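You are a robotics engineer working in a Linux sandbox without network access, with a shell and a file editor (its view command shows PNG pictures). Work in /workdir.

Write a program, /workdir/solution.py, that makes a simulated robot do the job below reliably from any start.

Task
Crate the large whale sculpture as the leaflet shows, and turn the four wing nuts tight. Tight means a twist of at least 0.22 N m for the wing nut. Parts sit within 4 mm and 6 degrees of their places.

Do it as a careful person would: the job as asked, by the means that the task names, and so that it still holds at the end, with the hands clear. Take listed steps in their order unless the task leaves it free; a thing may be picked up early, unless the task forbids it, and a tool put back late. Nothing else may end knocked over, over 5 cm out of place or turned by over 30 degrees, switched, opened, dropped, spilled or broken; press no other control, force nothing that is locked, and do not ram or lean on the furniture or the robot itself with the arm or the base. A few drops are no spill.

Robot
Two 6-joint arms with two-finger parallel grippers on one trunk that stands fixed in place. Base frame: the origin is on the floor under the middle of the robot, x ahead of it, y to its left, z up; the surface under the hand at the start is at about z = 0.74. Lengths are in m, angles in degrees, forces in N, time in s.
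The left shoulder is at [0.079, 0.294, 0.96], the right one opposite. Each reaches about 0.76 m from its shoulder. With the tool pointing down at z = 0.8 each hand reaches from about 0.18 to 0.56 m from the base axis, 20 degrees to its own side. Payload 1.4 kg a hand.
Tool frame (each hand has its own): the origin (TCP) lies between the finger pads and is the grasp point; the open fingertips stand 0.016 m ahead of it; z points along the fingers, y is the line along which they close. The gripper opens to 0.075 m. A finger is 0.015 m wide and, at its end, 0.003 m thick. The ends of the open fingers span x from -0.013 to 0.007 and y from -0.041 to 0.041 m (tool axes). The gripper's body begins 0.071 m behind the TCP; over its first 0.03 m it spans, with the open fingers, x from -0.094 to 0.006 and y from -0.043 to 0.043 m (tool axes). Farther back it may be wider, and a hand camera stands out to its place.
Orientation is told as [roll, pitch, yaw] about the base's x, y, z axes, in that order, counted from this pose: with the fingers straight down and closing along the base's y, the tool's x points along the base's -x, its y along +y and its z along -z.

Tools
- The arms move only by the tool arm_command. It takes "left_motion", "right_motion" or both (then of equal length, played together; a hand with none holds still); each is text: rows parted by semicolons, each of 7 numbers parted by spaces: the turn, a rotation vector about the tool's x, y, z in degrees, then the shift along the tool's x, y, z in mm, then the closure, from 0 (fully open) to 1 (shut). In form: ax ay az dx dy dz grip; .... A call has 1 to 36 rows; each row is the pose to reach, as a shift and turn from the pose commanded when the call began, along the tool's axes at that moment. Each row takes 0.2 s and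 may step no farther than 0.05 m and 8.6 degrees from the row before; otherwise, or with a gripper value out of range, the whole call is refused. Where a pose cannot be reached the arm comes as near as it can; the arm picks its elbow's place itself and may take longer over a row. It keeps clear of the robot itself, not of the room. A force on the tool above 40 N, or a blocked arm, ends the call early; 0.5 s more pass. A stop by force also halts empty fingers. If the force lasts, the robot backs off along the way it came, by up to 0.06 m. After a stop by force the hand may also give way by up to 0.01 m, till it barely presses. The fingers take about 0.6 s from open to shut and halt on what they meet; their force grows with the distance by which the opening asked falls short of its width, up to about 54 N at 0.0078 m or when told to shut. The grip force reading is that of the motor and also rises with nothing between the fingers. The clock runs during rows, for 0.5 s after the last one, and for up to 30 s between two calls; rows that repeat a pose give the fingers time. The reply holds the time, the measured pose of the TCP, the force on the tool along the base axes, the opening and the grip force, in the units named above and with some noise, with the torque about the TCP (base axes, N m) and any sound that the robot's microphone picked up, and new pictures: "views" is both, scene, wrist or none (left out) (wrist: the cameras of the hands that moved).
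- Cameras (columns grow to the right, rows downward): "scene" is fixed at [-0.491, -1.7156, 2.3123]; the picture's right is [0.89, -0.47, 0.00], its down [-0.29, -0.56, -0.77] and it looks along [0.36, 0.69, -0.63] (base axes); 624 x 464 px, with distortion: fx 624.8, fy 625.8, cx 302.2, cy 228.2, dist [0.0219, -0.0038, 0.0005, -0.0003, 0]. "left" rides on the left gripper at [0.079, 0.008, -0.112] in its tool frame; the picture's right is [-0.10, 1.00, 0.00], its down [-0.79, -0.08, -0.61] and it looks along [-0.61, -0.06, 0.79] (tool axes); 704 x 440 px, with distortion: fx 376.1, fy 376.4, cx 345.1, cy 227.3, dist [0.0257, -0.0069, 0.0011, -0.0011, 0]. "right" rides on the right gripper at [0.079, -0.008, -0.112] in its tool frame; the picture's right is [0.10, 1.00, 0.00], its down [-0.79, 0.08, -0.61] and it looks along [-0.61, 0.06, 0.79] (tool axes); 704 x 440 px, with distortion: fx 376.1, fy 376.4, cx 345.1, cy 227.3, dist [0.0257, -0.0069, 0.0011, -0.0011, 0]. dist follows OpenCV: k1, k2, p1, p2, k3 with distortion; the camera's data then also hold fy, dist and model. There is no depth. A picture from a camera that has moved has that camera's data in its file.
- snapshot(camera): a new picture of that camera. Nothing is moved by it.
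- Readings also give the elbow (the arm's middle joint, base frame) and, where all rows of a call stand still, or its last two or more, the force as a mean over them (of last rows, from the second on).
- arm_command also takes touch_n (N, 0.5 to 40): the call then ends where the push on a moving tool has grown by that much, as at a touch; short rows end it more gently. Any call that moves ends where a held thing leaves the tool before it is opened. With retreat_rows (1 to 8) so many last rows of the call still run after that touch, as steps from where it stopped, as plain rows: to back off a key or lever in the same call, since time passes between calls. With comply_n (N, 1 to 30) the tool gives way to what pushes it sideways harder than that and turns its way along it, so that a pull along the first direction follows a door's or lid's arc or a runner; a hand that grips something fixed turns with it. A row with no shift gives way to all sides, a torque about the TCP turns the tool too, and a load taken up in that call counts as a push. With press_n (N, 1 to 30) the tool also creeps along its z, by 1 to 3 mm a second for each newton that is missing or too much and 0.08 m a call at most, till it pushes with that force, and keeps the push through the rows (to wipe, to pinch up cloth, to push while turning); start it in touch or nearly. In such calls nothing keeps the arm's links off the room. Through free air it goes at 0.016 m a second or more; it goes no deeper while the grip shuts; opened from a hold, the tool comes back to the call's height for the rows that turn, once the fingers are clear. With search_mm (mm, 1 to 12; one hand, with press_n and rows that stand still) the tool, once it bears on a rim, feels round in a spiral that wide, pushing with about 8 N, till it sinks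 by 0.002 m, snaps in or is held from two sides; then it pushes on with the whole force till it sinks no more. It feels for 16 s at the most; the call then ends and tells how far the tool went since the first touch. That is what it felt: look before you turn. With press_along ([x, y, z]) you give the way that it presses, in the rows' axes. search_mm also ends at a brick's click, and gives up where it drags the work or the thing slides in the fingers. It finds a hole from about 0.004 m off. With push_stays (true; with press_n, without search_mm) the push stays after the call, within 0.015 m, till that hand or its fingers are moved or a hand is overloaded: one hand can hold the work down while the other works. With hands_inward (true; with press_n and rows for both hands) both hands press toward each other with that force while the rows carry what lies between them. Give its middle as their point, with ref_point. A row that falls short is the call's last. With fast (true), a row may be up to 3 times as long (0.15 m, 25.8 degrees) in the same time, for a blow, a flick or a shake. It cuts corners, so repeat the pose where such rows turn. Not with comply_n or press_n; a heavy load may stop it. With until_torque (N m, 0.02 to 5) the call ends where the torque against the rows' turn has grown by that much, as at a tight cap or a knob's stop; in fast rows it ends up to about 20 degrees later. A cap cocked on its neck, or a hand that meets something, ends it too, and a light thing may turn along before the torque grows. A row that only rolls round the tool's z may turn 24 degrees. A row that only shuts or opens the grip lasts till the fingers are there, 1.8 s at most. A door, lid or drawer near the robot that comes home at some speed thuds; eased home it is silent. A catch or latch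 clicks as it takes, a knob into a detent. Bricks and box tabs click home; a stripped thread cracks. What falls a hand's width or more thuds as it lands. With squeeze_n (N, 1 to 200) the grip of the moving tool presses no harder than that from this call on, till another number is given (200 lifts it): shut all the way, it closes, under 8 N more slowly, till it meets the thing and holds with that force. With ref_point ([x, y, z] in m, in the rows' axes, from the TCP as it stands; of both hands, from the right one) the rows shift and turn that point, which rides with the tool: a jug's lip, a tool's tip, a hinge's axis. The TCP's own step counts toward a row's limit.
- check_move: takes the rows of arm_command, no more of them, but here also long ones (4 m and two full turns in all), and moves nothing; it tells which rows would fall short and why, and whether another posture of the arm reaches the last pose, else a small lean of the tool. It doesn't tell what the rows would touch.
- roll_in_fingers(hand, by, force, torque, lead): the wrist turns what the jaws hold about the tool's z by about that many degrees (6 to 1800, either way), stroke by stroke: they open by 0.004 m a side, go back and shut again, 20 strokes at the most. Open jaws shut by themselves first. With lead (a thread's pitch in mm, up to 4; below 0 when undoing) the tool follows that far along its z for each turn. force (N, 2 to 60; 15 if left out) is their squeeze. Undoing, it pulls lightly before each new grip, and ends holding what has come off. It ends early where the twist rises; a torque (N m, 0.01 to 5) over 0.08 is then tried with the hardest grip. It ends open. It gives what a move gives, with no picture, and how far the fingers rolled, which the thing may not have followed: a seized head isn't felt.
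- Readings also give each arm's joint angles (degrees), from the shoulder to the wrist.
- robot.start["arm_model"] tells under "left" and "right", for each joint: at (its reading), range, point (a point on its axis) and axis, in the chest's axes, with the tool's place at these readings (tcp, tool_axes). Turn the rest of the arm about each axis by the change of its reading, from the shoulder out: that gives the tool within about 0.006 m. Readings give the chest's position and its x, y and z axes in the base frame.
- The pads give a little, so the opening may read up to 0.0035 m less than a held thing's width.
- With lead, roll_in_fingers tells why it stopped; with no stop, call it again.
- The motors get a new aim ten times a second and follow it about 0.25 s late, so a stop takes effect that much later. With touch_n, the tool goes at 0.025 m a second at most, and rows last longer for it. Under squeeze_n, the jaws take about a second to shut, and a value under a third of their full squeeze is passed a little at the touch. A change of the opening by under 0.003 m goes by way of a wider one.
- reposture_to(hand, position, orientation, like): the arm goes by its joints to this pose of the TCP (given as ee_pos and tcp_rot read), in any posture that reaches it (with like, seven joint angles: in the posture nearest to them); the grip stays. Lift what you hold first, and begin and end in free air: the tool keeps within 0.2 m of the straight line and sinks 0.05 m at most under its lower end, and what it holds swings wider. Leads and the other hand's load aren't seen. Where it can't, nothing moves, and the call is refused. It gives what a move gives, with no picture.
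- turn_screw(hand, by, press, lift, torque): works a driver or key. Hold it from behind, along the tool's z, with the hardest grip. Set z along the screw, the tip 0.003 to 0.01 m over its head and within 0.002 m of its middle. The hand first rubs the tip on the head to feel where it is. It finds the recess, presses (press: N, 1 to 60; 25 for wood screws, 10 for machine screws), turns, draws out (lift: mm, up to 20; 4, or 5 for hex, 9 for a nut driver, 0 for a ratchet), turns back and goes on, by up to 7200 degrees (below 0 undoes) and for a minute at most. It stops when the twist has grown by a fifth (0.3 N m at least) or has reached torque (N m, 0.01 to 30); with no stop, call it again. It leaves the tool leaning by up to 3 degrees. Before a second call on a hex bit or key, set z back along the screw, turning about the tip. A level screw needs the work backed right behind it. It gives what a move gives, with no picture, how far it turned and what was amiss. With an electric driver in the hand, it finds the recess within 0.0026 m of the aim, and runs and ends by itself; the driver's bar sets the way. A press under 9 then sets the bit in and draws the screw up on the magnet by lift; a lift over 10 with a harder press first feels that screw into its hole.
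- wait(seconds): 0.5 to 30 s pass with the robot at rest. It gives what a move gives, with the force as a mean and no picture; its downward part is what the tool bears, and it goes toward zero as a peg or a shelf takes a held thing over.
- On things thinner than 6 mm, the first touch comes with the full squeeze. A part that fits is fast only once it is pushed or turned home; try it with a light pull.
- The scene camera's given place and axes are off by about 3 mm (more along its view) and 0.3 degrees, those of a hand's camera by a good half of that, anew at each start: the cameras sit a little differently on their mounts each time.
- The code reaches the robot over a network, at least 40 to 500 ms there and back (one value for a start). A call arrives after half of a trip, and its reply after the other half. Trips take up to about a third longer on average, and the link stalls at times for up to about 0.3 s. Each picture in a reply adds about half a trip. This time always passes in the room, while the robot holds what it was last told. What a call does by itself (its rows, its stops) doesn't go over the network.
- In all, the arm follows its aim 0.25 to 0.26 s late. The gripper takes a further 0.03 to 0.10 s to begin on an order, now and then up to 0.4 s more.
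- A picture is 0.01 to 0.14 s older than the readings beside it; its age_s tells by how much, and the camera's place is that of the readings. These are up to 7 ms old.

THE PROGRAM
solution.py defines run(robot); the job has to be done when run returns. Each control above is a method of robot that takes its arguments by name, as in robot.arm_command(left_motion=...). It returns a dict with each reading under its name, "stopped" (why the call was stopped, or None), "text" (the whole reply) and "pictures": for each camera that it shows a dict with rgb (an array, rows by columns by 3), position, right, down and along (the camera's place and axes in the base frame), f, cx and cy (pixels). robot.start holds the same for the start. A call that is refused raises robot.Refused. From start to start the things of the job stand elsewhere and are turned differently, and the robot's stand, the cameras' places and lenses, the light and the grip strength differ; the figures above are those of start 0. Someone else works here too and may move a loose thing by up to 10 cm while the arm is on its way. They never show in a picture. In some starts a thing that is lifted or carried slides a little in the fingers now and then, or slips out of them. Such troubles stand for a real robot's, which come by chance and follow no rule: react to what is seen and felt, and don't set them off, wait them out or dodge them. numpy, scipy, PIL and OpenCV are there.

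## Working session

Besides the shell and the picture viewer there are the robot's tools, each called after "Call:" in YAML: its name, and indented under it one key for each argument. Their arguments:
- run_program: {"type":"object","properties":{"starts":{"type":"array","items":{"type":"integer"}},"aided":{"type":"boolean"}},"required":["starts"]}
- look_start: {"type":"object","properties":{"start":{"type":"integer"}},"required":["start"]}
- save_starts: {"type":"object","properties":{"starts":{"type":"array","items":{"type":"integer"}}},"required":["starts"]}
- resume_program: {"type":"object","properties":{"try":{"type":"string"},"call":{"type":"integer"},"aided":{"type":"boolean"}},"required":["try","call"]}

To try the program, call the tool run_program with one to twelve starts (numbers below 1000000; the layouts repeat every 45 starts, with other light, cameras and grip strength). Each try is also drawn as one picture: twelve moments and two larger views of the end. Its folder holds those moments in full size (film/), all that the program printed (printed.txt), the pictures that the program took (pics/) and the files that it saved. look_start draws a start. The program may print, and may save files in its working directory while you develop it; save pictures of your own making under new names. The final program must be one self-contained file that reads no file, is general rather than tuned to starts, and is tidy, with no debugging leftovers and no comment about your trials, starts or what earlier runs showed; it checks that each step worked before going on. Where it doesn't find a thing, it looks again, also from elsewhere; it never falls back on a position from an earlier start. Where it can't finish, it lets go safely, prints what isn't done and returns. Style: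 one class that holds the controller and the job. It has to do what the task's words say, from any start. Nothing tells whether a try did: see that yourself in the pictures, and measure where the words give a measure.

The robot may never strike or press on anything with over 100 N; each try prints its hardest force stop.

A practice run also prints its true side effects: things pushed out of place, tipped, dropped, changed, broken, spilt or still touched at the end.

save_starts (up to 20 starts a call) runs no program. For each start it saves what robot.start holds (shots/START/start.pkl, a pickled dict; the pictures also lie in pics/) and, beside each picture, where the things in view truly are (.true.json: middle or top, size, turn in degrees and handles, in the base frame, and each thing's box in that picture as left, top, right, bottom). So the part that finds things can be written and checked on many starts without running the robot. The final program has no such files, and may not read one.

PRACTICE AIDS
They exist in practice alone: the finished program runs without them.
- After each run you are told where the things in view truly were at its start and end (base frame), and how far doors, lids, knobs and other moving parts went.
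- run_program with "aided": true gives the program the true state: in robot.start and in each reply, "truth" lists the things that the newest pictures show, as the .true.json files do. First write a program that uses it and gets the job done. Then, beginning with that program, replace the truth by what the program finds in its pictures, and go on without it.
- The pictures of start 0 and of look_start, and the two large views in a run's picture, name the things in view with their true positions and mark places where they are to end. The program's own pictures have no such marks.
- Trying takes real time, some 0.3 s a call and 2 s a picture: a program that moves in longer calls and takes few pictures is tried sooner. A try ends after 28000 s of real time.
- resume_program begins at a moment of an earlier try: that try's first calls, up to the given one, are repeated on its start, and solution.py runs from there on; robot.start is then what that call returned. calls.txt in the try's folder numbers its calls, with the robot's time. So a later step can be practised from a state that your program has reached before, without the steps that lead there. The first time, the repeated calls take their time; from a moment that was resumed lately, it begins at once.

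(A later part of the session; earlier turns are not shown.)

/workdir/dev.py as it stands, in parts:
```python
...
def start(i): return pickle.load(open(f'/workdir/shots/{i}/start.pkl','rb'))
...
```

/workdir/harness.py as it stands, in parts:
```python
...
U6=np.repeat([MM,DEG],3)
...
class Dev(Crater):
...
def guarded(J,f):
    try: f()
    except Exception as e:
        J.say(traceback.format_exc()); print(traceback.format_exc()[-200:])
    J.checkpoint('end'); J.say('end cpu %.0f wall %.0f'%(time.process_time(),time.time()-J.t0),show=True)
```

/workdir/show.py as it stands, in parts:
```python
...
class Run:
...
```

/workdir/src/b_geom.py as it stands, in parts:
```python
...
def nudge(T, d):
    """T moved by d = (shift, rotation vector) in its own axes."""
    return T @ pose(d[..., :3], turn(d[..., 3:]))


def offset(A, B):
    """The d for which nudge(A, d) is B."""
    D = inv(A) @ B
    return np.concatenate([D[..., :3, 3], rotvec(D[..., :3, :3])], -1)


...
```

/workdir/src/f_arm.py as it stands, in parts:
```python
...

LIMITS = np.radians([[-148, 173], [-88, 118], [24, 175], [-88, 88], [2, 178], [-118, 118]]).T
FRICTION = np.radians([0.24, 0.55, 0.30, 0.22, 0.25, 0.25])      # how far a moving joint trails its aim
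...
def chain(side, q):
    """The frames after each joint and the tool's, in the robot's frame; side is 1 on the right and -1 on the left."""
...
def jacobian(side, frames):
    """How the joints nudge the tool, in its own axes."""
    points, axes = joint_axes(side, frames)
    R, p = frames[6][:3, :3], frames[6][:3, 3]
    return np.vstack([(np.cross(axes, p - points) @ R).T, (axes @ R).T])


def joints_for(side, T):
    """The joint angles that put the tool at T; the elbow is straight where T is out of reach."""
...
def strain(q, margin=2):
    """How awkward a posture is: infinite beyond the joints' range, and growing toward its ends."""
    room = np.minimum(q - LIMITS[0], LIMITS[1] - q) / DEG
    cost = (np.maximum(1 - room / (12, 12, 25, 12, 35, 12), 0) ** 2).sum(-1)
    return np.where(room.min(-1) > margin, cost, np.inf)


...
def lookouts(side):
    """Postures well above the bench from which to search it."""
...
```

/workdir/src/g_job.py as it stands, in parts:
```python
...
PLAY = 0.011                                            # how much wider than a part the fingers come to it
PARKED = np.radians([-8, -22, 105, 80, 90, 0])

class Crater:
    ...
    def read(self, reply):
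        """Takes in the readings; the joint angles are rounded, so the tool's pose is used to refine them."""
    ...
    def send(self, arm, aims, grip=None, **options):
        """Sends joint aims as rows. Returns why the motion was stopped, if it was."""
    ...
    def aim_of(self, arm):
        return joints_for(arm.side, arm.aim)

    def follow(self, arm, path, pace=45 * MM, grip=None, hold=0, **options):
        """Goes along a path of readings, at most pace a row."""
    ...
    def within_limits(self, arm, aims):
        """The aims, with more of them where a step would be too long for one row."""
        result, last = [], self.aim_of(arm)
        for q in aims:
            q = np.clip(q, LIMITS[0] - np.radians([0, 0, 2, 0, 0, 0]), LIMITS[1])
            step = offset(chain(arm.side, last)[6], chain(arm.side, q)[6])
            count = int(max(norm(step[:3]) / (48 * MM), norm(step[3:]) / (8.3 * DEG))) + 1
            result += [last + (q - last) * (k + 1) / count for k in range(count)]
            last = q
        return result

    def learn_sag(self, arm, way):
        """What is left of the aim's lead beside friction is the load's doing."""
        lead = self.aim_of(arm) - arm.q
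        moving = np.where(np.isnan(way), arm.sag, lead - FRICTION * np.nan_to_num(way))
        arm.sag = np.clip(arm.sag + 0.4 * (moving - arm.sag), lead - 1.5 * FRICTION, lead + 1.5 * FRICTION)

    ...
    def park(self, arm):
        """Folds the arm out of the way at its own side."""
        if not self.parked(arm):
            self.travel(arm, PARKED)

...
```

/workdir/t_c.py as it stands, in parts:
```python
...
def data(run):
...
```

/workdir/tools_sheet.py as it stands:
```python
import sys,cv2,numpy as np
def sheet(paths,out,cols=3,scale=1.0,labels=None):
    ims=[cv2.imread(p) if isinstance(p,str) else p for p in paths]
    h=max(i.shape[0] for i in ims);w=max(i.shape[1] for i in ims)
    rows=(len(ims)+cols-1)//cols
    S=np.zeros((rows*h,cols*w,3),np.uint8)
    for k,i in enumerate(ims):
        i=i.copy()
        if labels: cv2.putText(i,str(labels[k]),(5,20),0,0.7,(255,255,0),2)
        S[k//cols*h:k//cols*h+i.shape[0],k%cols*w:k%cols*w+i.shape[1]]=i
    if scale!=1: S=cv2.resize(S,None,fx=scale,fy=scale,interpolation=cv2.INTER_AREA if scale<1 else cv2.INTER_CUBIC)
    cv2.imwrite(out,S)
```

```bash
cd /workdir && cp solution.py tmp/sol_slats.py && python -c "
from dev import *
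print([j['range'] for j in start(8)['arm_model']['right']['joints']] if 'joints' in start(8)['arm_model']['right'] else start(8)['arm_model']['right'])" | cut -c1-600
cat > solution.py <<'EOF'
import sys
sys.path.insert(0,'/workdir')
from harness import *
def run(robot):
    J=Dev(robot,resume='/workdir/runs/016_start8/ck_low_286.pkl')
    def job():
        arm=J.right; J.park(arm)
        for j2,e,pace in ((60,36,45),(60,31,45),(60,27,45),(60,27,12),(60,24,12),(70,27,45),(70,27,20),(70,24,45)):
            J.follow(arm,np.radians([-35,20,85,65,98,66]))
            q=np.radians([-35,j2,e,170-j2-e,98,66]); J.follow(arm,arm.q+np.outer(np.linspace(0.05,1,20),q-arm.q),pace*MM)
            out=[(J.aim_of(arm)[1:4]/DEG).round(1),(arm.q[1:4]/DEG).round(1)]
            for k in range(2): J.send(arm,[J.aim_of(arm)]*2); out.append((arm.q[1:4]/DEG).round(1))
            print(pace,*out,arm.force)
        J.follow(arm,np.radians([-35,20,85,65,98,66])); print((J.aim_of(arm)-arm.q)/DEG)
    guarded(J,job)
EOF
```

```text
{'at': [34.86, 22.19, 0.0, 80.46, 76.79, 90.31, 34.78], 'range': [[-148.0, 173.0], [-88.0, 118.0], [0.0, 0.0], [2.0, 175.0], [-88.0, 88.0], [2.0, 178.0], [-118.0, 118.0]], 'point': [[0.06, -0.3, -0.0409], [0.0764, -0.2885, 0.0], [0.0764, -0.2885, 0.0], [0.1582, -0.2316, 0.2444], [0.3652, -0.0874, 0.2493], [0.3982, -0.0645, 0.1757], [0.3662, -0.087, 0.14]], 'axis': [[0.0, 0.0, 1.0], [-0.5715, 0.8206, 0.0], [0.0, 0.0, 0.0], [-0.5715, 0.8206, 0.0], [-0.5715, 0.8206, 0.0], [-0.8205, -0.5715, -0.0097], [0.011, 0.0012, -0.9999]], 'slides': [False, False, False, False, False, False, False], 'tcp': [0
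```

Call:
resume_program:
  try: "016_start8"
  call: 286

```text
start 8: the program ran to its end; ended at 616 s after 34 calls; force stops 0; side effects: none; picture: runs/018_start8/film.png
truly, at the start (base frame, m): foam cradle middle [0.561, 0.03, 0.758], turned 168.0 degrees; foam cradle middle [0.53, -0.169, 0.758], turned 77.0 degrees; large whale sculpture middle [0.601, 0.342, 0.761], turned -160.0 degrees; corner post middle [0.434, -0.201, 0.787], turned -114.0 degrees; corner post middle [0.34, -0.238, 0.787], turned 93.0 degrees; corner post middle [0.579, -0.341, 0.787], turned -77.0 degrees; corner post middle [0.61, -0.145, 0.787], turned 56.0 degrees; long slat middle [0.323, 0.275, 0.768], turned 0.0 degrees; long slat middle [0.323, 0.241, 0.768], turned 0.0 degrees; long slat middle [0.323, 0.207, 0.768], turned 0.0 degrees; long slat middle [0.323, 0.173, 0.768], turned 0.0 degrees; short slat middle [0.411, 0.459, 0.768], turned -5.0 degrees; short slat middle [0.408, 0.425, 0.768], turned -5.0 degrees; short slat middle [0.406, 0.392, 0.768], turned -5.0 degrees; short slat middle [0.403, 0.358, 0.768], turned -5.0 degrees; crate lid middle [0.369, -0.463, 0.756], turned -179.0 degrees
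truly, at the end (base frame, m): foam cradle middle [0.41, -0.076, 0.779], turned -180.0 degrees; foam cradle middle [0.409, 0.01, 0.779], turned 0.0 degrees; large whale sculpture middle [0.409, -0.014, 0.801], turned -90.0 degrees; corner post middle [0.345, 0.106, 0.808], turned -90.0 degrees; corner post middle [0.346, -0.131, 0.808], turned 0.0 degrees; corner post middle [0.472, -0.13, 0.808], turned 91.0 degrees; long slat middle [0.322, 0.275, 0.768], turned 0.0 degrees; long slat middle [0.323, 0.241, 0.768], turned 0.0 degrees; long slat middle [0.346, -0.013, 0.788], turned -90.0 degrees; long slat middle [0.323, 0.173, 0.768], turned 0.0 degrees; short slat middle [0.411, 0.459, 0.768], turned -5.0 degrees; short slat middle [0.408, 0.425, 0.768], turned -5.0 degrees; short slat middle [0.406, 0.392, 0.768], turned -5.0 degrees; short slat middle [0.403, 0.358, 0.768], turned -5.0 degrees; crate lid middle [0.369, -0.463, 0.756], turned -179.0 degrees; wing nut middle [0.276, 0.114, 0.749], turned -109.0 degrees
resumed /workdir/runs/016_start8/ck_low_286.pkl 535.4 535.4
45 [60.5 35.8 74.1] [60.3 35.9 74. ] [60.3 35.8 74. ] [60.3 35.8 74. ] [-4.23  3.11 -1.21]
45 [60.5 30.7 79.1] [59.8 31.8 78.4] [59.8 31.5 78.4] [59.8 31.5 78.4] [-3.83  2.04 -1.1 ]
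45 [60.6 26.8 83.4] [59.3 28.9 78.7] [59.7 27.5 78.3] [59.7 27.5 78.2] [-4.09  2.72 -1.96]
12 [60.6 28.3 83. ] [61.1 26.2 77.4] [61.1 26.  77.3] [61.1 26.  77.3] [-4.15  2.85 -2.17]
12 [60.2 24.9 86.6] [60.2 23.4 76.2] [60.3 22.8 76.2] [60.4 22.8 76.1] [-4.41  2.93 -2.64]
45 [70.1 28.  72.4] [69.6 28.6 71.6] [69.6 28.3 72.2] [69.7 28.2 72.2] [-3.61  2.23 -0.38]
20 [70.4 26.8 73.2] [70.7 25.3 73.7] [70.9 25.3 74.3] [70.9 25.3 74.3] [-3.11  2.22 -0.16]
45 [70.2 24.6 75.8] [68.2 27.2 74.4] [68.2 27.3 74.4] [68.2 27.3 74.4] [-3.47  2.5  -0.61]
[ 0.23 -0.86  1.5  -0.33  0.31  0.42]
[320 616] end cpu 1 wall 53
```

```bash
cd /workdir && cat > t_r.py <<'EOF'
from show import *
R=Run('018_start8')
for i,(n,c,a,o,tools,aims) in enumerate(R.log):
    if 296<=n<=308: print(n,o['clock'],o['right_joint angles'],o['right_ee_pos'],(R.log[i+1][5][1][:3,3]).round(4),a['right_motion'].count(';')+1,[l for l in o['text'].split('\n') if not l.startswith(('left_','chest','clock','right_'))])
EOF
python t_r.py | cut -c1-420; grep -l "short" runs/0*/printed.txt runs/0*/trace.txt | head -3; grep -rn "check_move" old/*.py explib.py | head -3
```

```text
296 560.4 [-35.2, 20.0, 0.0, 84.1, 65.3, 97.9, 65.6] [0.3882, -0.5111, 0.9629] [ 0.39 -0.51  0.96] 10 ["right joints allow a turn about the tool's z of: [50.0, -190.0]"]
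297 563.5 [-34.8, 59.3, 0.0, 28.9, 78.7, 98.0, 66.1] [0.503, -0.588, 0.9204] [ 0.49 -0.58  0.92] 11 ["right joints allow a turn about the tool's z of: [50.0, 0.0]"]
298 564.7 [-34.9, 59.8, 0.0, 27.5, 78.2, 98.0, 66.1] [0.5074, -0.5914, 0.9237] [ 0.49 -0.58  0.92] 2 ["right joints allow a turn about the tool's z of: [50.0, 0.0]"]
299 565.9 [-34.9, 59.7, 0.0, 27.5, 78.2, 98.0, 66.1] [0.5075, -0.5914, 0.9238] [ 0.49 -0.58  0.92] 2 ["right joints allow a turn about the tool's z of: [50.0, 0.0]"]
300 568.9 [-35.2, 20.7, 0.0, 81.6, 69.7, 97.9, 65.8] [0.3817, -0.506, 0.9689] [ 0.38 -0.5   0.96] 11 ["right joints allow a turn about the tool's z of: [50.0, -190.0]"]
301 573.5 [-34.8, 61.1, 0.0, 26.2, 77.4, 97.9, 66.2] [0.5134, -0.5941, 0.9183] [ 0.49 -0.58  0.91] 19 ["right joints allow a turn about the tool's z of: [50.0, 0.0]"]
302 574.8 [-34.8, 61.1, 0.0, 26.0, 77.4, 97.9, 66.2] [0.5142, -0.5948, 0.9197] [ 0.49 -0.58  0.91] 2 ["right joints allow a turn about the tool's z of: [50.0, 0.0]"]
303 576.0 [-34.8, 61.1, 0.0, 26.0, 77.4, 97.9, 66.2] [0.5142, -0.5948, 0.9197] [ 0.49 -0.58  0.91] 2 ["right joints allow a turn about the tool's z of: [50.0, 0.0]"]
304 579.0 [-35.3, 19.7, 0.0, 86.5, 70.1, 98.0, 65.8] [0.3624, -0.4942, 0.953] [ 0.36 -0.49  0.95] 11 ["right joints allow a turn about the tool's z of: [50.0, -190.0]"]
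305 584.0 [-34.8, 60.1, 0.0, 23.4, 76.2, 98.0, 66.4] [0.5246, -0.6019, 0.9431] [ 0.49 -0.57  0.93] 21 ["right joints allow a turn about the tool's z of: [50.0, 0.0]"]
306 585.2 [-34.8, 60.3, 0.0, 22.8, 76.2, 97.9, 66.4] [0.5259, -0.6029, 0.9447] [ 0.49 -0.57  0.93] 2 ["right joints allow a turn about the tool's z of: [50.0, 0.0]"]
307 586.4 [-34.8, 60.3, 0.0, 22.8, 76.2, 97.9, 66.4] [0.526, -0.6029, 0.9447] [ 0.49 -0.57  0.93] 2 ["right joints allow a turn about the tool's z of: [50.0, 0.0]"]
308 589.5 [-35.2, 20.1, 0.0, 85.2, 75.5, 98.1, 65.5] [0.3481, -0.4832, 0.957] [ 0.35 -0.48  0.96] 11 ["right joints allow a turn about the tool's z of: [50.0, -190.0]"]
runs/005_start7/printed.txt
runs/007_start7/printed.txt
runs/010_start0/trace.txt
```

```bash
cd /workdir && cat > solution.py <<'EOF'
import sys
sys.path.insert(0,'/workdir')
from harness import *
def run(robot):
    J=Dev(robot,resume='/workdir/runs/016_start8/ck_low_286.pkl')
    def job():
        arm=J.right; J.park(arm); J.follow(arm,np.radians([-35,20,85,65,98,66]))
        for q in ([-35,60,45,86,98,66],[-35,60,35,86,98,66],[-35,60,30,86,98,66],[-35,60,25,86,98,66],[-35,60,25,86,90,0],[-35,60,25,70,98,66],[-35,60,20,70,98,66],[-35,60,16,70,98,66],[61.7,72.6,26.9,70.6,97.8,66]):
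            s=offset(arm.aim,chain(1,np.radians(q))[6])
            r=robot.check_move(right_motion=' '.join('%.3f'%v for v in np.r_[s[3:]/DEG,s[:3]/MM,1]))
            print(q,r['text'][:400].replace('\n',' | '))
        for q in ([-35,60,45,86,98,66],[-35,60,35,86,98,66],[-35,60,30,86,98,66],[-35,60,30,80,98,66],[-35,60,30,60,98,66],[-35,60,25,60,98,66],[-35,60,20,60,98,66],[-35,60,25,60,98,66],[-35,60,30,60,98,66]):
            arm.sag*=0; a=J.aim_of(arm); J.send(arm,list(a+np.outer(np.linspace(0.1,1,10),np.radians(q)-a))+[np.radians(q)]*3); print(q,(arm.q/DEG).round(1))
    guarded(J,job)
EOF
```

```text
(no output)
```

Call:
resume_program:
  try: "016_start8"
  call: 286

```text
start 8: the program ran to its end; ended at 578 s after 20 calls; force stops 0; side effects: none; picture: runs/019_start8/film.png
truly, at the start (base frame, m): foam cradle middle [0.561, 0.03, 0.758], turned 168.0 degrees; foam cradle middle [0.53, -0.169, 0.758], turned 77.0 degrees; large whale sculpture middle [0.601, 0.342, 0.761], turned -160.0 degrees; corner post middle [0.434, -0.201, 0.787], turned -114.0 degrees; corner post middle [0.34, -0.238, 0.787], turned 93.0 degrees; corner post middle [0.579, -0.341, 0.787], turned -77.0 degrees; corner post middle [0.61, -0.145, 0.787], turned 56.0 degrees; long slat middle [0.323, 0.275, 0.768], turned 0.0 degrees; long slat middle [0.323, 0.241, 0.768], turned 0.0 degrees; long slat middle [0.323, 0.207, 0.768], turned 0.0 degrees; long slat middle [0.323, 0.173, 0.768], turned 0.0 degrees; short slat middle [0.411, 0.459, 0.768], turned -5.0 degrees; short slat middle [0.408, 0.425, 0.768], turned -5.0 degrees; short slat middle [0.406, 0.392, 0.768], turned -5.0 degrees; short slat middle [0.403, 0.358, 0.768], turned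 -5.0 degrees; crate lid middle [0.369, -0.463, 0.756], turned -179.0 degrees
truly, at the end (base frame, m): foam cradle middle [0.41, -0.076, 0.779], turned -180.0 degrees; foam cradle middle [0.409, 0.01, 0.779], turned 0.0 degrees; large whale sculpture middle [0.409, -0.014, 0.801], turned -90.0 degrees; corner post middle [0.345, 0.106, 0.808], turned -90.0 degrees; corner post middle [0.346, -0.131, 0.808], turned 0.0 degrees; corner post middle [0.472, -0.13, 0.808], turned 91.0 degrees; long slat middle [0.322, 0.275, 0.768], turned 0.0 degrees; long slat middle [0.323, 0.241, 0.768], turned 0.0 degrees; long slat middle [0.346, -0.013, 0.788], turned -90.0 degrees; long slat middle [0.323, 0.173, 0.768], turned 0.0 degrees; short slat middle [0.411, 0.459, 0.768], turned -5.0 degrees; short slat middle [0.408, 0.425, 0.768], turned -5.0 degrees; short slat middle [0.406, 0.392, 0.768], turned -5.0 degrees; short slat middle [0.403, 0.358, 0.768], turned -5.0 degrees; crate lid middle [0.369, -0.463, 0.756], turned -179.0 degrees; wing nut middle [0.276, 0.114, 0.749], turned -109.0 degrees
resumed /workdir/runs/016_start8/ck_low_286.pkl 535.4 535.4
[-35, 60, 45, 86, 98, 66] every row is in reach
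[-35, 60, 35, 86, 98, 66] every row is in reach
[-35, 60, 30, 86, 98, 66] every row is in reach
[-35, 60, 25, 86, 98, 66] every row is in reach
[-35, 60, 25, 86, 90, 0] every row is in reach
[-35, 60, 25, 70, 98, 66] every row is in reach
[-35, 60, 20, 70, 98, 66] every row is in reach
[-35, 60, 16, 70, 98, 66] every row is in reach
[61.7, 72.6, 26.9, 70.6, 97.8, 66] right hand would fall short: row 1 (row 1: the arm would meet the other arm; short by 0.37 m and 50.0 degrees; no clear posture reaches the last pose from here)
[-35, 60, 45, 86, 98, 66] [-34.9  59.1  46.   82.4  98.1  66.2]
[-35, 60, 35, 86, 98, 66] [-34.9  59.7  36.2  81.   97.9  66.1]
[-35, 60, 30, 86, 98, 66] [-34.8  59.9  30.   79.6  97.9  66.1]
[-35, 60, 30, 80, 98, 66] [-34.9  59.9  29.9  78.8  97.7  66. ]
[-35, 60, 30, 60, 98, 66] [-34.9  61.7  27.3  61.6  97.7  66. ]
[-35, 60, 25, 60, 98, 66] [-34.9  60.6  25.9  59.9  97.8  66.1]
[-35, 60, 20, 60, 98, 66] [-35.   62.   17.4  61.8  97.8  66.1]
[-35, 60, 25, 60, 98, 66] [-35.   60.6  25.8  59.9  97.9  66. ]
[-35, 60, 30, 60, 98, 66] [-35.   60.9  29.   60.6  98.   66. ]
[297 578] end cpu 1 wall 19
```

```bash
cd /workdir && cat > t_r.py <<'EOF'
from show import *
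for run,a,b in (('018_start8',290,307),('019_start8',288,297)):
  R=Run(run)
  for i,(n,c,args,o,tools,aims) in enumerate(R.log):
    if a<=n<=b and (run[:3]=='019' or n%4==3):
        q=np.radians(np.delete(o['right_joint angles'],2)); fr=chain(1,q); Rr=fr[6][:3,:3]
        tau=np.r_[np.array(o['right_wrist_force'])@Rr,np.array(o['right_torque'])@Rr]@jacobian(1,fr)
        aim=R.log[min(i+1,len(R.log)-1)][5][1]
        print(n,(q/DEG)[1:4],'aim',(joints_for(1,aim)/DEG)[1:4],'off',offset(fr[6],aim)/U6,'tau',tau[1:4].round(2),o['text'].split('\n')[-1][-16:])
EOF
python t_r.py | sed 's/\([0-9]\.[0-9][0-9]\)[0-9]*/\1/g'; cat > t_q.py <<'EOF'
from t_c import *
for run in ('012_start8','012_start3','011_start8','011_start3','010_start0','010_start7','016_start8'):
    for d in data(run)[:-1]:
        l=d.a1-d.q1
        if not d.view and (d.q1[3]>76 or d.q1[2]<42 or np.abs(l).max()>2.5): print(run,d.n,d.name,d.q1.round(0),l.round(1))
EOF
python t_q.py | head -60
```

```text
291 [60.3 35.8 74. ] aim [60.53 35.8  74.08] off [-0.64 -1.48  2.11  0.31  0.09 -0.11] tau [1.04 1.42 1.26] [0.0, 0.0, 1.0]]
295 [59.8 31.5 78.4] aim [60.54 30.68 79.11] off [ 0.9  -1.2   2.63  0.57  0.23  0.02] tau [0.74 1.18 1.21] [0.0, 0.0, 1.0]]
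299 [59.7 27.5 78.2] aim [60.61 26.81 83.44] off [ 10.03 -19.53   2.06   4.93   2.18  -0.65] tau [0.85 1.03 0.9 ] [0.0, 0.0, 1.0]]
303 [61.1 26.  77.4] aim [60.57 28.32 83.04] off [ 12.86 -29.21   1.22   6.79   2.86  -0.9 ] tau [0.61 0.9  0.89] [0.0, 0.0, 1.0]]
307 [60.3 22.8 76.2] aim [60.24 24.89 86.57] off [ 21.06 -47.93  -0.82  11.27   4.86  -1.87] tau [1.06 1.08 0.85] [0.0, 0.0, 1.0]]
288 [20.  84.9 65.2] aim [20.56 84.79 64.81] off [-3.77  0.24  3.84  0.32 -0.48  0.4 ] tau [-0.35  0.03  0.28] [0.0, 0.0, 1.0]]
289 [59.1 46.  82.4] aim [60. 45. 86.] off [  4.72 -11.57   1.3    3.13   1.52  -0.59] tau [-0.08  0.58  0.73] [0.0, 0.0, 1.0]]
290 [59.7 36.2 81. ] aim [60. 35. 86.] off [  5.34 -16.44  -4.39   3.76   1.56  -0.57] tau [0.74 0.63 0.28] [0.0, 0.0, 1.0]]
291 [59.9 30.  79.6] aim [60. 30. 86.] off [  8.9  -26.    -2.38   5.96   2.51  -0.8 ] tau [-0.12 -0.27 -0.41] [0.0, 0.0, 1.0]]
292 [59.9 29.9 78.8] aim [60. 30. 80.] off [ 0.82 -5.93  1.13  1.41  0.28 -0.09] tau [0.89 0.98 0.79] [0.0, 0.0, 1.0]]
293 [61.7 27.3 61.6] aim [60. 30. 60.] off [-2.76  0.38 -3.02 -0.39 -0.56  0.17] tau [-0.85 -1.02 -0.94] [0.0, 0.0, 1.0]]
294 [60.6 25.9 59.9] aim [60. 25. 60.] off [-5.81  6.06 -8.37 -1.15 -0.79  0.17] tau [0.75 0.91 0.86] [0.0, 0.0, 1.0]]
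295 [62.  17.4 61.9] aim [60. 20. 60.] off [-3.9   5.23 -5.99 -1.1  -0.71  0.08] tau [-0.29 -0.38 -0.44] [0.0, 0.0, 1.0]]
296 [60.6 25.8 59.9] aim [60. 25. 60.] off [-4.32  6.18 -8.2  -1.14 -0.62  0.18] tau [-0.13 -0.56 -0.8 ] [0.0, 0.0, 1.0]]
297 [61.  29.  60.5] aim [60. 25. 60.] off [-14.84  24.63 -25.19  -4.98  -2.22   0.77] tau [-0.53 -0.58 -0.48] [0.0, 0.0, 1.0]]
012_start8 4 left [ -8. -22. 105.  80.  90.   0.] [-0.6 -0.7  0.6  0.5 -0.7 -0.6]
012_start8 5 right [39. 20. 70. 79. 90. -1.] [ 0.3  0.7 -0.6  0.2 -0.1 -0. ]
012_start8 7 right [-4. 18. 92. 82. 90.  0.] [-0.2 -0.3 -0.3  0.4 -0.2  0.4]
012_start8 9 right [ -8. -22. 105.  80.  89.  -0.] [-0.  -0.1  0.2 -0.4  0.4  0.4]
012_start8 10 left [-4. 18. 92. 82. 90. -0.] [-0.1  0.5 -0.8  0.5 -0.2 -0.3]
012_start8 12 left [ 14.  17.  93.  83.  89. -31.] [ 0.2 -0.6  0.4 -0.2 -0.2 -0.6]
012_start8 14 left [ -8. -23. 106.  80.  90.  -0.] [-0.3 -0.1 -0.2  0.   0.1  0.1]
012_start8 15 right [ 7. 41. 54. 82. 90. 32.] [-0.   0.6 -0.4  0.1  0.1 -0. ]
012_start8 17 right [-56.  17.  94.  82.  89. -30.] [-0.3 -0.7 -0.4  0.4 -0.5 -0.6]
012_start8 19 right [59. 13. 97. 82. 91. 63.] [-0.1 -0.9  0.3  0.5  0.4 -0.2]
012_start8 21 right [ -8. -22. 105.  80.  90.  -0.] [-0.6 -0.4  0.7 -0.5 -0.4 -0.5]
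012_start8 57 right [ -8. -22. 104.  80.  90.   0.] [-0.6 -1.   1.1 -0.1  0.1 -0.6]
012_start8 115 left [ -5.  59.  43.  78.  88. -79.] [-0.4  0.1 -1.   0.9 -0.3 -0.5]
012_start8 116 left [ -6.  59.  41.  80.  84. -96.] [-0.4  0.2 -0.2  0.  -0.4 -0.4]
012_start8 126 left [ 39.  47.  47.  77.  86. -36.] [ 0.1  0.5 -0.4  0.  -0.1 -0.3]
012_start8 180 right [ 9. 30. 64. 78. 76. 78.] [-0.1 -0.6 -0.2  0.4 -0.4 -0.1]
012_start8 200 right [ 9. 40. 74. 84. 85. 10.] [-0.   0.8 -0.3  2.1 -0.4  0.1]
012_start3 4 left [ -8. -22. 105.  80.  90.   0.] [-0.4 -0.2  0.2  0.4 -0.2 -0.2]
012_start3 5 right [22.  4. 90. 76. 89. -1.] [ 0.3  0.6 -0.8 -0.2  0.1  0.4]
012_start3 7 right [-28.  17.  94.  82.  89. -30.] [-0.1  0.6 -0.6  0.8 -0.2 -0.3]
012_start3 9 right [ -7. -22. 104.  80.  90.   0.] [-0.3 -0.5  0.5  0.4  0.2  0.2]
012_start3 10 left [ 28.  17.  93.  83.  89. -31.] [ 0.4  0.6 -0.5  0.2 -0.1 -0.2]
012_start3 12 left [10. 18. 91. 83. 90.  0.] [-0.2  0.3 -0.2 -0.1  0.2  0.1]
012_start3 14 left [ -9. -22. 105.  80.  90.  -0.] [ 0.4 -0.4  0.1  0.  -0.1  0.4]
012_start3 15 right [-8. 40. 54. 82. 90. 32.] [ 0.1  0.7 -0.5 -0.1 -0.1  0.1]
012_start3 17 right [-56.  16.  93.  82.  89. -31.] [ 0.1 -0.3  0.4 -0.  -0.2 -0.3]
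012_start3 19 right [-52.  12.  97.  82.  88. -63.] [ 0.1 -0.5  0.5 -0.1 -0.1 -0.2]
012_start3 21 right [ 30.  34.  65.  77.  90. -65.] [ 0.3  1.2 -1.5  0.3  0.5  0.4]
012_start3 23 right [-15.  41.  53.  82.  91. -32.] [-0.   0.4 -0.1 -0.1 -0.1  0.5]
012_start3 25 right [ -8. -22. 104.  79.  90.  -0.] [ 0.5 -0.5  0.6  0.4 -0.1  0.6]
012_start3 26 left [ 3. 12. 97. 82. 91. 63.] [ 0.2  0.5 -0.4  0.1  0.3  0.2]Traceback (most recent call last):
  File "/workdir/t_q.py", line 3, in <module>
    for d in data(run)[:-1]:
             ~~~~^^^^^
  File "/workdir/t_c.py", line 4, in data
    R=Run(run); D=[]
  File "/workdir/show.py", line 5, in __init__
    s.dir='/workdir/runs/'+name; s.kit=kit or make_kit(); s.log,s.shots=H.loads(open(s.dir+'/log.pkl','rb').read(),s.kit)
                                                                                ~~~~^^^^^^^^^^^^^^^^^^^^^^^
FileNotFoundError: [Errno 2] No such file or directory: '/workdir/runs/011_start8/log.pkl'
```

```bash
cd /workdir && python - <<'EOF'
s=open('src/f_arm.py').read()
s=s.replace("LIMITS = np.radians([[-148, 173], [-88, 118], [24, 175], [-88, 88], [2, 178], [-118, 118]]).T","LIMITS = np.radians([[-142, 167], [-82, 112], [32, 169], [-82, 82], [8, 172], [-115, 115]]).T   # where it follows truly")
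s=s.replace("(12, 12, 25, 12, 35, 12)","(10, 10, 18, 7, 30, 10)")
open('src/f_arm.py','w').write(s)
s=open('src/g_job.py').read()
s=s.replace("PARKED = np.radians([-8, -22, 105, 80, 90, 0])","PARKED = np.radians([-8, -22, 106, 78, 90, 0])")
s=s.replace("q = np.clip(q, LIMITS[0] - np.radians([0, 0, 2, 0, 0, 0]), LIMITS[1])","q = np.clip(q, LIMITS[0] - 1.5 * DEG, LIMITS[1] + 1.5 * DEG)")
s=s.replace("lead - 1.5 * FRICTION, lead + 1.5 * FRICTION)","lead - 1.5 * FRICTION, lead + 1.5 * FRICTION).clip(-1.5 * DEG, 1.5 * DEG)")
open('src/g_job.py','w').write(s)
EOF
cp tmp/sol_slats.py solution.py; python -c "
from dev import *
print(len(lookouts(1)))"
```

```text
1040
```

Call:
resume_program:
  try: "016_start8"
  call: 286

```text
start 8: the program ran to its end; ended at 931 s after 195 calls; force stops 0; side effects: none; picture: runs/020_start8/film.png
truly, at the start (base frame, m): foam cradle middle [0.561, 0.03, 0.758], turned 168.0 degrees; foam cradle middle [0.53, -0.169, 0.758], turned 77.0 degrees; large whale sculpture middle [0.601, 0.342, 0.761], turned -160.0 degrees; corner post middle [0.434, -0.201, 0.787], turned -114.0 degrees; corner post middle [0.34, -0.238, 0.787], turned 93.0 degrees; corner post middle [0.579, -0.341, 0.787], turned -77.0 degrees; corner post middle [0.61, -0.145, 0.787], turned 56.0 degrees; long slat middle [0.323, 0.275, 0.768], turned 0.0 degrees; long slat middle [0.323, 0.241, 0.768], turned 0.0 degrees; long slat middle [0.323, 0.207, 0.768], turned 0.0 degrees; long slat middle [0.323, 0.173, 0.768], turned 0.0 degrees; short slat middle [0.411, 0.459, 0.768], turned -5.0 degrees; short slat middle [0.408, 0.425, 0.768], turned -5.0 degrees; short slat middle [0.406, 0.392, 0.768], turned -5.0 degrees; short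 slat middle [0.403, 0.358, 0.768], turned -5.0 degrees; crate lid middle [0.369, -0.463, 0.756], turned -179.0 degrees
truly, at the end (base frame, m): foam cradle middle [0.409, -0.076, 0.779], turned 180.0 degrees; foam cradle middle [0.409, 0.01, 0.779], turned 0.0 degrees; large whale sculpture middle [0.409, -0.014, 0.801], turned -91.0 degrees; corner post middle [0.346, 0.106, 0.809], turned -90.0 degrees; corner post middle [0.345, -0.13, 0.808], turned 0.0 degrees; corner post middle [0.471, -0.131, 0.809], turned 90.0 degrees; corner post middle [0.473, 0.106, 0.809], turned 180.0 degrees; long slat middle [0.346, -0.013, 0.833], turned -90.0 degrees; long slat middle [0.462, -0.007, 0.788], turned -85.0 degrees; long slat middle [0.346, -0.012, 0.788], turned -90.0 degrees; long slat middle [0.472, -0.012, 0.819], turned 90.0 degrees; short slat middle [0.409, 0.107, 0.788], turned 0.0 degrees; short slat middle [0.408, 0.424, 0.768], turned -5.0 degrees; short slat middle [0.409, 0.107, 0.862], turned 1.0 degrees; short slat middle [0.408, -0.13, 0.788], turned 0.0 degrees; crate lid middle [0.369, -0.463, 0.756], turned -179.0 degrees
resumed /workdir/runs/016_start8/ck_low_286.pkl 535.4 535.4
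[314 589] done long slat (66.0 0.4 4.3|2.3 -1.6 88.9) 
[341 641] done short slat (-0.7 118.5 -0.1|-1.0 -0.0 -0.3) 
[367 691] done short slat (-0.5 -118.4 0.0|0.0 0.2 0.2) 
[427 821] done long slat (-62.8 0.7 44.4|-1.0 0.2 89.7) 
[456 886] done long slat (63.2 0.4 44.3|0.1 0.6 89.2) 
[481 931] done short slat (-0.7 118.7 44.0|0.0 0.0 -0.1) lost
[481 931] end cpu 35 wall 398
```

```bash
cd /workdir && grep -v "track\|settle\|grip w" runs/020_start8/trace.txt | cut -c1-150 | head -70;  python show.py 020_start8 292-314 4 0.55
```

```text
[286 535] MOVE long slat (-84.7 253.2 -21.5|-0.6 -0.1 -0.1) left tilt 18/18 skew 0 pinch [ 0.  0. 30.] cost 2.8 seat (63.0 0.0 15.0|0.0 0.0 -90.0)
[304 572] peck mean [-7.79  6.71 -8.34] z -11.8..-4.9 xy max 11.7 F [ 3.4 -2.   2.8] w 6.8
[306 574] entered mean [-7.34  7.88 -8.71] z -17.8..0.4 xy max 12.2 F [ 2.83 -1.9   2.77] w 6.8
[307 578] peck mean [-26.26  19.04 -51.21] z -62.8..-39.6 xy max 37.3 F [ 0.1 -0.9 -0.8] w 6.8
[309 580] entered mean [-25.97  19.76 -50.94] z -65.0..-36.9 xy max 38.7 F [ 0.97 -0.54 -0.45] w 6.8
[310 584] bottom mean [-14.47   6.42  15.87] z 12.9..18.8 xy max 19.6 F [-2.65  0.4   1.35] w 6.8
[314 589] left mean [ 3.84 -0.21  4.29] z 0.9..7.6 xy max 6.9 F [ 0.71 -0.82 -0.86] w 16.2
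[314 589] done long slat (66.0 0.4 4.3|2.3 -1.6 88.9) 
[314 589] MOVE short slat (2.4 473.6 -19.7|0.4 -0.2 -4.8) left tilt 24/24 skew 0 pinch [ 0.  0. 30.] cost 1.1 seat (0.0 118.0 0.0|0.0 0.0 0.0)
[334 627] peck mean [-1.79  1.2  -9.49] z -9.9..-9.1 xy max 2.4 F [ 0.7 -0.3  1.4] w 7.0
[336 630] entered mean [-1.81  0.65 -8.81] z -9.2..-8.5 xy max 2.2 F [ 0.93 -0.42  1.24] w 7.0
[337 635] bottom mean [-0.75  1.46 -0.13] z -0.2..-0.1 xy max 1.7 F [ 0.9 -1.1  5.2] w 7.0
[341 641] left mean [-0.66  0.84 -0.14] z -0.2..-0.1 xy max 1.6 F [ 0.86 -0.49 -1.14] w 15.9
[341 641] done short slat (-0.7 118.5 -0.1|-1.0 -0.0 -0.3) 
[341 641] MOVE short slat (-5.2 370.8 -20.4|0.4 -0.1 -4.9) left tilt 36/36 skew 0 pinch [12.  0. 30.] cost 3.8 seat (0.0 -118.0 30.0|0.0 0.0 0.0)
[360 679] peck mean [ -2.14   1.91 -14.92] z -15.7..-14.1 xy max 3.4 F [-1.3  1.5  0.4] w 6.9
[362 681] entered mean [ -1.48   1.48 -14.4 ] z -15.1..-13.8 xy max 2.6 F [-0.74  1.17  0.23] w 6.9
[363 685] bottom mean [ 0.6   0.17 30.12] z 30.1..30.2 xy max 1.4 F [ 0.28 -0.59  0.6 ] w 6.9
[367 691] left mean [-0.42 -0.41  0.04] z -0.1..0.2 xy max 0.8 F [ 1.7  -2.65 -0.36] w 16.1
[367 691] done short slat (-0.5 -118.4 0.0|0.0 0.2 0.2) 
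[367 691] MOVE long slat (-85.5 287.0 -20.9|-0.5 -0.2 -0.1) left tilt 1/0 skew 0 pinch [ 0.  0. 30.] cost 0.0 seat (-63.0 0.0 44.0|0.0 0.0 -90.0)
[383 728] peck mean [-0.28  0.7  -1.69] z -1.9..-1.5 xy max 0.8 F [ 2.  -2.7  6.9] w 6.9
[385 730] entered mean [ 0.58  1.22 -0.2 ] z -0.4..-0.0 xy max 1.7 F [ 2.2  -2.78  6.63] w 6.9
[386 733] peck mean [ 0.27  0.99 -0.3 ] z -0.7..0.1 xy max 1.1 F [ 1.6 -2.8  7.9] w 6.9
[387 736] peck mean [-0.59 -0.33 -0.21] z -0.6..0.1 xy max 0.9 F [0.2 0.  6.4] w 6.9
[388 739] peck mean [ 1.55  0.86 -5.74] z -6.3..-5.2 xy max 1.8 F [-0.5  2.8  1.9] w 6.9
[390 741] entered mean [ 2.26  0.47 -6.36] z -12.6..-0.2 xy max 2.8 F [-1.71  2.51  1.61] w 6.9
[391 744] peck mean [-0.09 -0.45 -0.17] z -0.7..0.4 xy max 0.6 F [ 1.6 -2.1  6.1] w 6.9
[392 747] peck mean [-0.37 -1.38 -0.8 ] z -1.4..-0.2 xy max 1.6 F [ 1.1 -1.2  8. ] w 6.9
[393 750] peck mean [-0.08 -0.39 -0.49] z -1.0..0.0 xy max 0.5 F [-0.4 -0.4  6.3] w 6.9
[394 752] peck mean [-1.45  0.54 -0.31] z -0.5..-0.1 xy max 1.9 F [ 0.1 -2.2  5.4] w 6.9
[396 755] entered mean [-1.84  1.03 -0.17] z -0.5..0.2 xy max 2.6 F [ 1.27 -1.55  6.13] w 6.9
[397 758] peck mean [ 0.99 -2.01 -0.95] z -1.9..0.0 xy max 2.8 F [ 1.7 -2.6  6. ] w 6.9
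[398 760] peck mean [-1.24  1.41 -0.29] z -0.6..0.0 xy max 2.1 F [ 0.9 -2.1  4.9] w 6.9
[399 763] peck mean [ 0.8  -0.08 -0.36] z -0.7..-0.0 xy max 1.0 F [ 0.4 -1.   6. ] w 6.9
[400 766] peck mean [ 0.73  0.22 -0.43] z -1.0..0.2 xy max 0.9 F [ 1.8 -3.1  8.5] w 6.9
[402 768] entered mean [ 0.17  0.02 -0.31] z -0.6..0.0 xy max 0.4 F [ 2.28 -2.62  7.22] w 6.9
[403 771] peck mean [-0.85 -0.81 -0.63] z -1.0..-0.3 xy max 1.4 F [ 1.8 -2.   7.3] w 6.9
[404 774] peck mean [ 1.2  -0.92 -0.18] z -0.4..0.1 xy max 1.8 F [ 1.8 -2.4  7.7] w 6.9
[405 776] peck mean [-0.93  1.76 -0.35] z -1.0..0.3 xy max 2.2 F [ 1.7 -2.2  4.4] w 6.9
[406 779] peck mean [-0.74 -0.95 -0.4 ] z -0.7..-0.1 xy max 1.4 F [ 0.8 -0.4  6.5] w 6.9
[408 782] entered mean [ 0.03 -0.38 -0.1 ] z -0.5..0.3 xy max 0.5 F [ 0.15 -0.03  6.04] w 6.9
[409 785] peck mean [0.6  0.81 0.13] z -0.2..0.5 xy max 1.2 F [-1.4  0.1  5.4] w 6.9
[410 788] peck mean [-0.35  0.81 -0.65] z -0.9..-0.4 xy max 1.3 F [ 2.5 -3.1  8.8] w 6.9
[411 790] peck mean [ 0.42 -0.51 -0.03] z -0.2..0.1 xy max 0.8 F [ 1.2 -2.6  7. ] w 6.9
[412 793] peck mean [-0.5   2.16 -0.29] z -0.5..-0.1 xy max 2.3 F [ 1.5 -2.   5.5] w 6.9
[414 795] entered mean [-1.23  1.89 -0.13] z -0.4..0.1 xy max 2.5 F [ 1.65 -1.94  4.67] w 6.9
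[415 799] peck mean [-1.08 -1.01 -0.06] z -0.5..0.4 xy max 1.6 F [ 0.5 -0.4  4.9] w 6.9
[416 801] peck mean [-0.13 -0.15 -0.01] z -0.4..0.4 xy max 0.7 F [ 0.3 -1.1  6.2] w 6.9
[417 804] peck mean [ 1.24 -0.33 -0.23] z -0.5..0.0 xy max 1.4 F [-1.8  1.4  4.6] w 6.9
[418 807] peck mean [ 0.99 -1.24 -0.27] z -0.6..0.1 xy max 1.8 F [ 1.4 -1.1  5.2] w 6.9
[422 811] entered mean [ 2.64 -0.93 -5.12] z -5.2..-5.1 xy max 3.1 F [0.34 0.03 1.44] w 6.9
[423 815] bottom mean [ 1.65 -0.19  3.39] z 2.5..4.3 xy max 2.6 F [-0.9  1.5  3.9] w 6.9
[427 821] left mean [-0.24  0.76  0.41] z -0.0..0.8 xy max 1.5 F [-0.24  0.11 -0.96] w 16.2
[427 821] done long slat (-62.8 0.7 44.4|-1.0 0.2 89.7) 
[427 821] MOVE long slat (-86.4 184.4 -20.5|-0.6 -0.1 0.1) right tilt 24/24 skew 0 pinch [ 0.  0. 30.] cost 0.2 seat (63.0 0.0 44.0|0.0 0.0 90.0)
[445 865] peck mean [-3.01 -2.01 -2.5 ] z -4.2..-0.8 xy max 4.0 F [1.9 0.9 6.2] w 7.0
[447 868] entered mean [-3.03 -0.23  0.56] z -1.3..2.4 xy max 3.6 F [1.88 0.99 5.45] w 7.0
[448 871] peck mean [-1.97 -0.29  0.42] z -0.6..1.4 xy max 2.6 F [-1.1 -0.7  4.5] w 7.0
[449 874] peck mean [ 0.14 -2.67 -8.9 ] z -10.3..-7.5 xy max 3.0 F [-0.5  0.   0.5] w 7.0
[451 876] entered mean [  0.43  -2.75 -10.02] z -11.8..-8.2 xy max 3.2 F [-0.42 -0.04  0.57] w 7.0
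[452 880] bottom mean [-0.26 -1.96 -0.49] z -0.9..-0.1 xy max 2.0 F [2.8 2.2 3.5] w 7.1
[456 886] left mean [0.23 0.6  0.27] z -1.0..1.5 xy max 2.0 F [-0.11  0.41 -0.75] w 15.9
[456 886] done long slat (63.2 0.4 44.3|0.1 0.6 89.2) 
[456 886] MOVE short slat (-2.9 404.6 -20.3|0.4 -0.1 -4.9) left tilt 6/6 skew 0 pinch [ 0.  0. 30.] cost 0.0 seat (0.0 118.0 44.0|0.0 0.0 0.0)
[474 918] peck mean [-1.54  0.87 -8.11] z -8.4..-7.8 xy max 2.0 F [-1.5 -0.8  1.7] w 6.8
[476 920] entered mean [-1.35  0.7  -7.67] z -8.0..-7.3 xy max 1.8 F [-1.39  0.12  1.77] w 6.8
[477 924] bottom mean [-2.09  1.1  25.59] z 24.7..26.5 xy max 2.8 F [-2.6  0.1 14.3] w 6.8
[481 931] left mean [-0.69  0.72  0.  ] z 0.0..0.0 xy max 1.0 F [ 0.15  0.07 -1.05] w 16.1
[481 931] done short slat (-0.7 118.7 44.0|0.0 0.0 -0.1) lost
```

View /workdir/tmp/a.png

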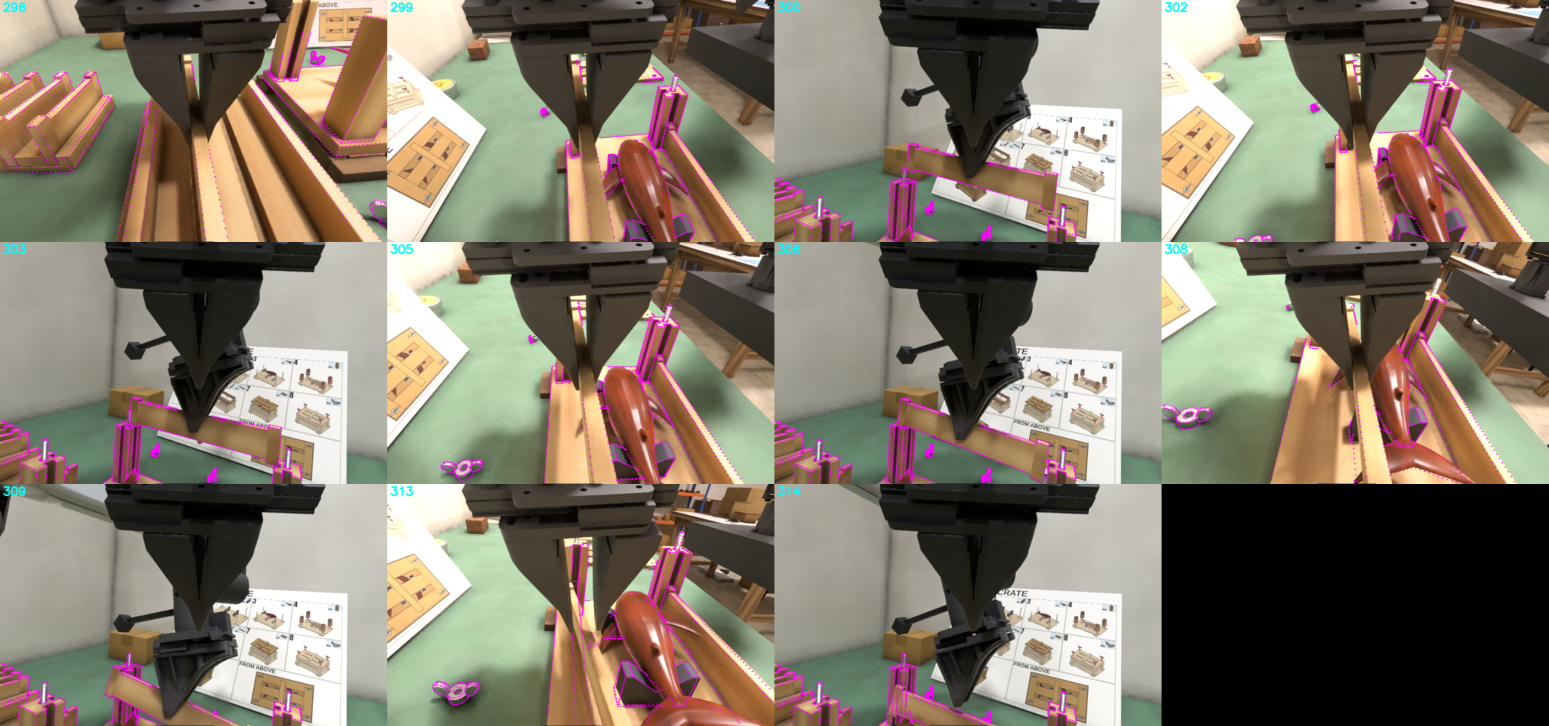

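```bash
cd /workdir && cat > t_r.py <<'EOF'
from show import *
np.set_printoptions(precision=1,suppress=True,linewidth=220)
R=Run('020_start8')
for i,(n,c,a,o,tools,aims) in enumerate(R.log):
    if 298<=n<=311 and 'left_motion' in a:
        rows=np.array([r.split() for r in a['left_motion'].split(';')],float)
        P=nudge(aims[0],np.c_[rows[:,3:6]*MM,rows[:,:3]*DEG]); A=np.c_[joints_for(-1,P)/DEG,P[:,:3,3]/MM]
        if n in(304,307): print(A)
        print(n,o['clock'],'aim',A[-1],'got',np.delete(o['left_joint angles'],2),np.array(o['left_ee_pos'])/MM,o['left_wrist_force'],[l for l in o['text'].split('\n') if not l.startswith(('left_','chest','clock','right_'))])
EOF
python t_r.py | cut -c1-300
```

```text
298 561.7 aim [ 36.   59.8  31.8  77.4  75.2 -51.6 470.7  -9.9 901.8] got [ 36.2  59.7  31.4  77.5  75.7 -51.5] [471.2 -10.9 904.5] [-4.6, 2.4, -1.9] ["left joints allow a turn about the tool's z of: [60.0, -10.0]"]
299 562.7 aim [ 36.   59.8  31.8  77.4  75.2 -51.6 470.7  -9.9 901.8] got [ 36.2  59.6  31.4  77.5  75.7 -51.5] [471.2 -10.9 904.6] [-3.7, 0.6, -2.0] ["left joints allow a turn about the tool's z of: [60.0, -10.0]"]
301 566.3 aim [ 35.4  57.8  36.6  73.9  72.9 -51.8 470.6 -10.8 897.8] got [ 35.6  58.5  37.1  73.8  73.6 -51.5] [468.6 -10.  889.6] [-1.5, 0.8, -0.5] ["left joints allow a turn about the tool's z of: [60.0, -20.0]"]
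302 567.4 aim [ 35.4  57.8  36.6  73.9  72.9 -51.8 470.6 -10.8 897.8] got [ 35.6  58.5  37.1  73.8  73.6 -51.5] [468.6 -10.  889.8] [0.1, -1.1, -0.9] ["left joints allow a turn about the tool's z of: [60.0, -20.0]"]
[[ 35.4  59.   35.5  75.1  73.  -51.7 468.7  -9.5 892.3]
 [ 35.   64.6  30.5  81.8  71.7 -52.1 453.8   1.  867.7]
 [ 35.   63.2  30.5  80.7  71.7 -52.1 459.2  -2.8 879.2]
 [ 35.   62.9  30.5  80.2  71.7 -52.1 461.5  -4.4 881.5]
 [ 35.   62.6  30.5  79.6  71.7 -52.  463.8  -6.  883.7]
 [ 35.   62.7  30.5  79.2  71.8 -52.1 465.3  -6.8 882.8]
 [ 35.   62.9  30.5  78.7  71.9 -52.1 466.8  -7.5 881.7]
 [ 35.   63.2  30.5  78.6  72.  -52.1 467.2  -7.4 878.8]
 [ 35.   63.2  30.5  78.6  72.  -52.1 467.2  -7.4 878.8]]
304 571.9 aim [ 35.   63.2  30.5  78.6  72.  -52.1 467.2  -7.4 878.8] got [ 35.2  63.3  30.1  80.2  72.5 -51.6] [462.2  -4.6 879.9] [3.4, -2.0, 2.8] ["left joints allow a turn about the tool's z of: [60.0, -10.0]"]
305 572.9 aim [ 35.   63.2  30.5  78.6  72.  -52.1 467.2  -7.4 878.8] got [ 35.2  63.3  30.1  80.1  72.5 -51.6] [462.3  -4.6 880. ] [3.1, -2.1, 2.9] ["left joints allow a turn about the tool's z of: [60.0, -10.0]"]
[[ 35.   66.4  30.5  81.   72.  -52.  454.1   1.7 851.7]
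 [ 35.   69.7  30.5  83.5  72.  -51.9 439.9  11.7 826.6]
 [ 33.9  70.8  30.5  83.5  67.9 -52.7 437.   10.4 819.1]
 [ 33.9  71.   30.5  83.5  67.9 -52.7 436.7  10.6 818.1]
 [ 33.9  71.1  30.5  83.5  67.9 -52.6 436.5  10.8 817. ]
 [ 33.9  68.7  30.5  83.5  67.9 -52.6 441.1   7.7 836.1]
 [ 33.9  68.   30.5  83.5  68.  -52.7 442.6   7.1 841.9]
 [ 33.9  67.6  30.5  83.4  68.2 -52.7 443.8   6.8 844.5]
 [ 33.9  67.8  30.5  83.   68.4 -52.7 445.2   6.5 843. ]
 [ 33.9  67.8  30.5  83.   68.4 -52.7 445.2   6.5 843. ]]
307 578.0 aim [ 33.9  67.8  30.5  83.   68.4 -52.7 445.2   6.5 843. ] got [ 33.9  68.2  31.1  82.6  68.2 -52.7] [443.5   6.7 837. ] [0.1, -0.9, -0.8] ["left joints allow a turn about the tool's z of: [60.0, -10.0]"]
308 579.0 aim [ 33.9  67.8  30.5  83.   68.4 -52.7 445.2   6.5 843. ] got [ 33.9  68.2  31.2  82.5  68.2 -52.7] [443.6   7.  837.1] [0.8, 0.1, -0.6] ["left joints allow a turn about the tool's z of: [60.0, -10.0]"]
310 583.5 aim [ 33.6  61.3  50.2  59.2  66.8 -52.  469.1 -12.  810.5] got [ 33.8  61.   50.1  62.8  66.5 -50.6] [455.3  -6.8 814.4] [-2.6, -0.3, 1.0] ["left joints allow a turn about the tool's z of: [60.0, -170.0]"]
311 584.7 aim [ 33.6  61.3  50.2  59.2  66.8 -52.  469.1 -12.  810.5] got [ 33.8  61.   50.1  59.6  66.5 -51.3] [467.  -14.2 814.3] [0.0, 0.2, -0.5] ["left joints allow a turn about the tool's z of: [60.0, -170.0]"]
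```

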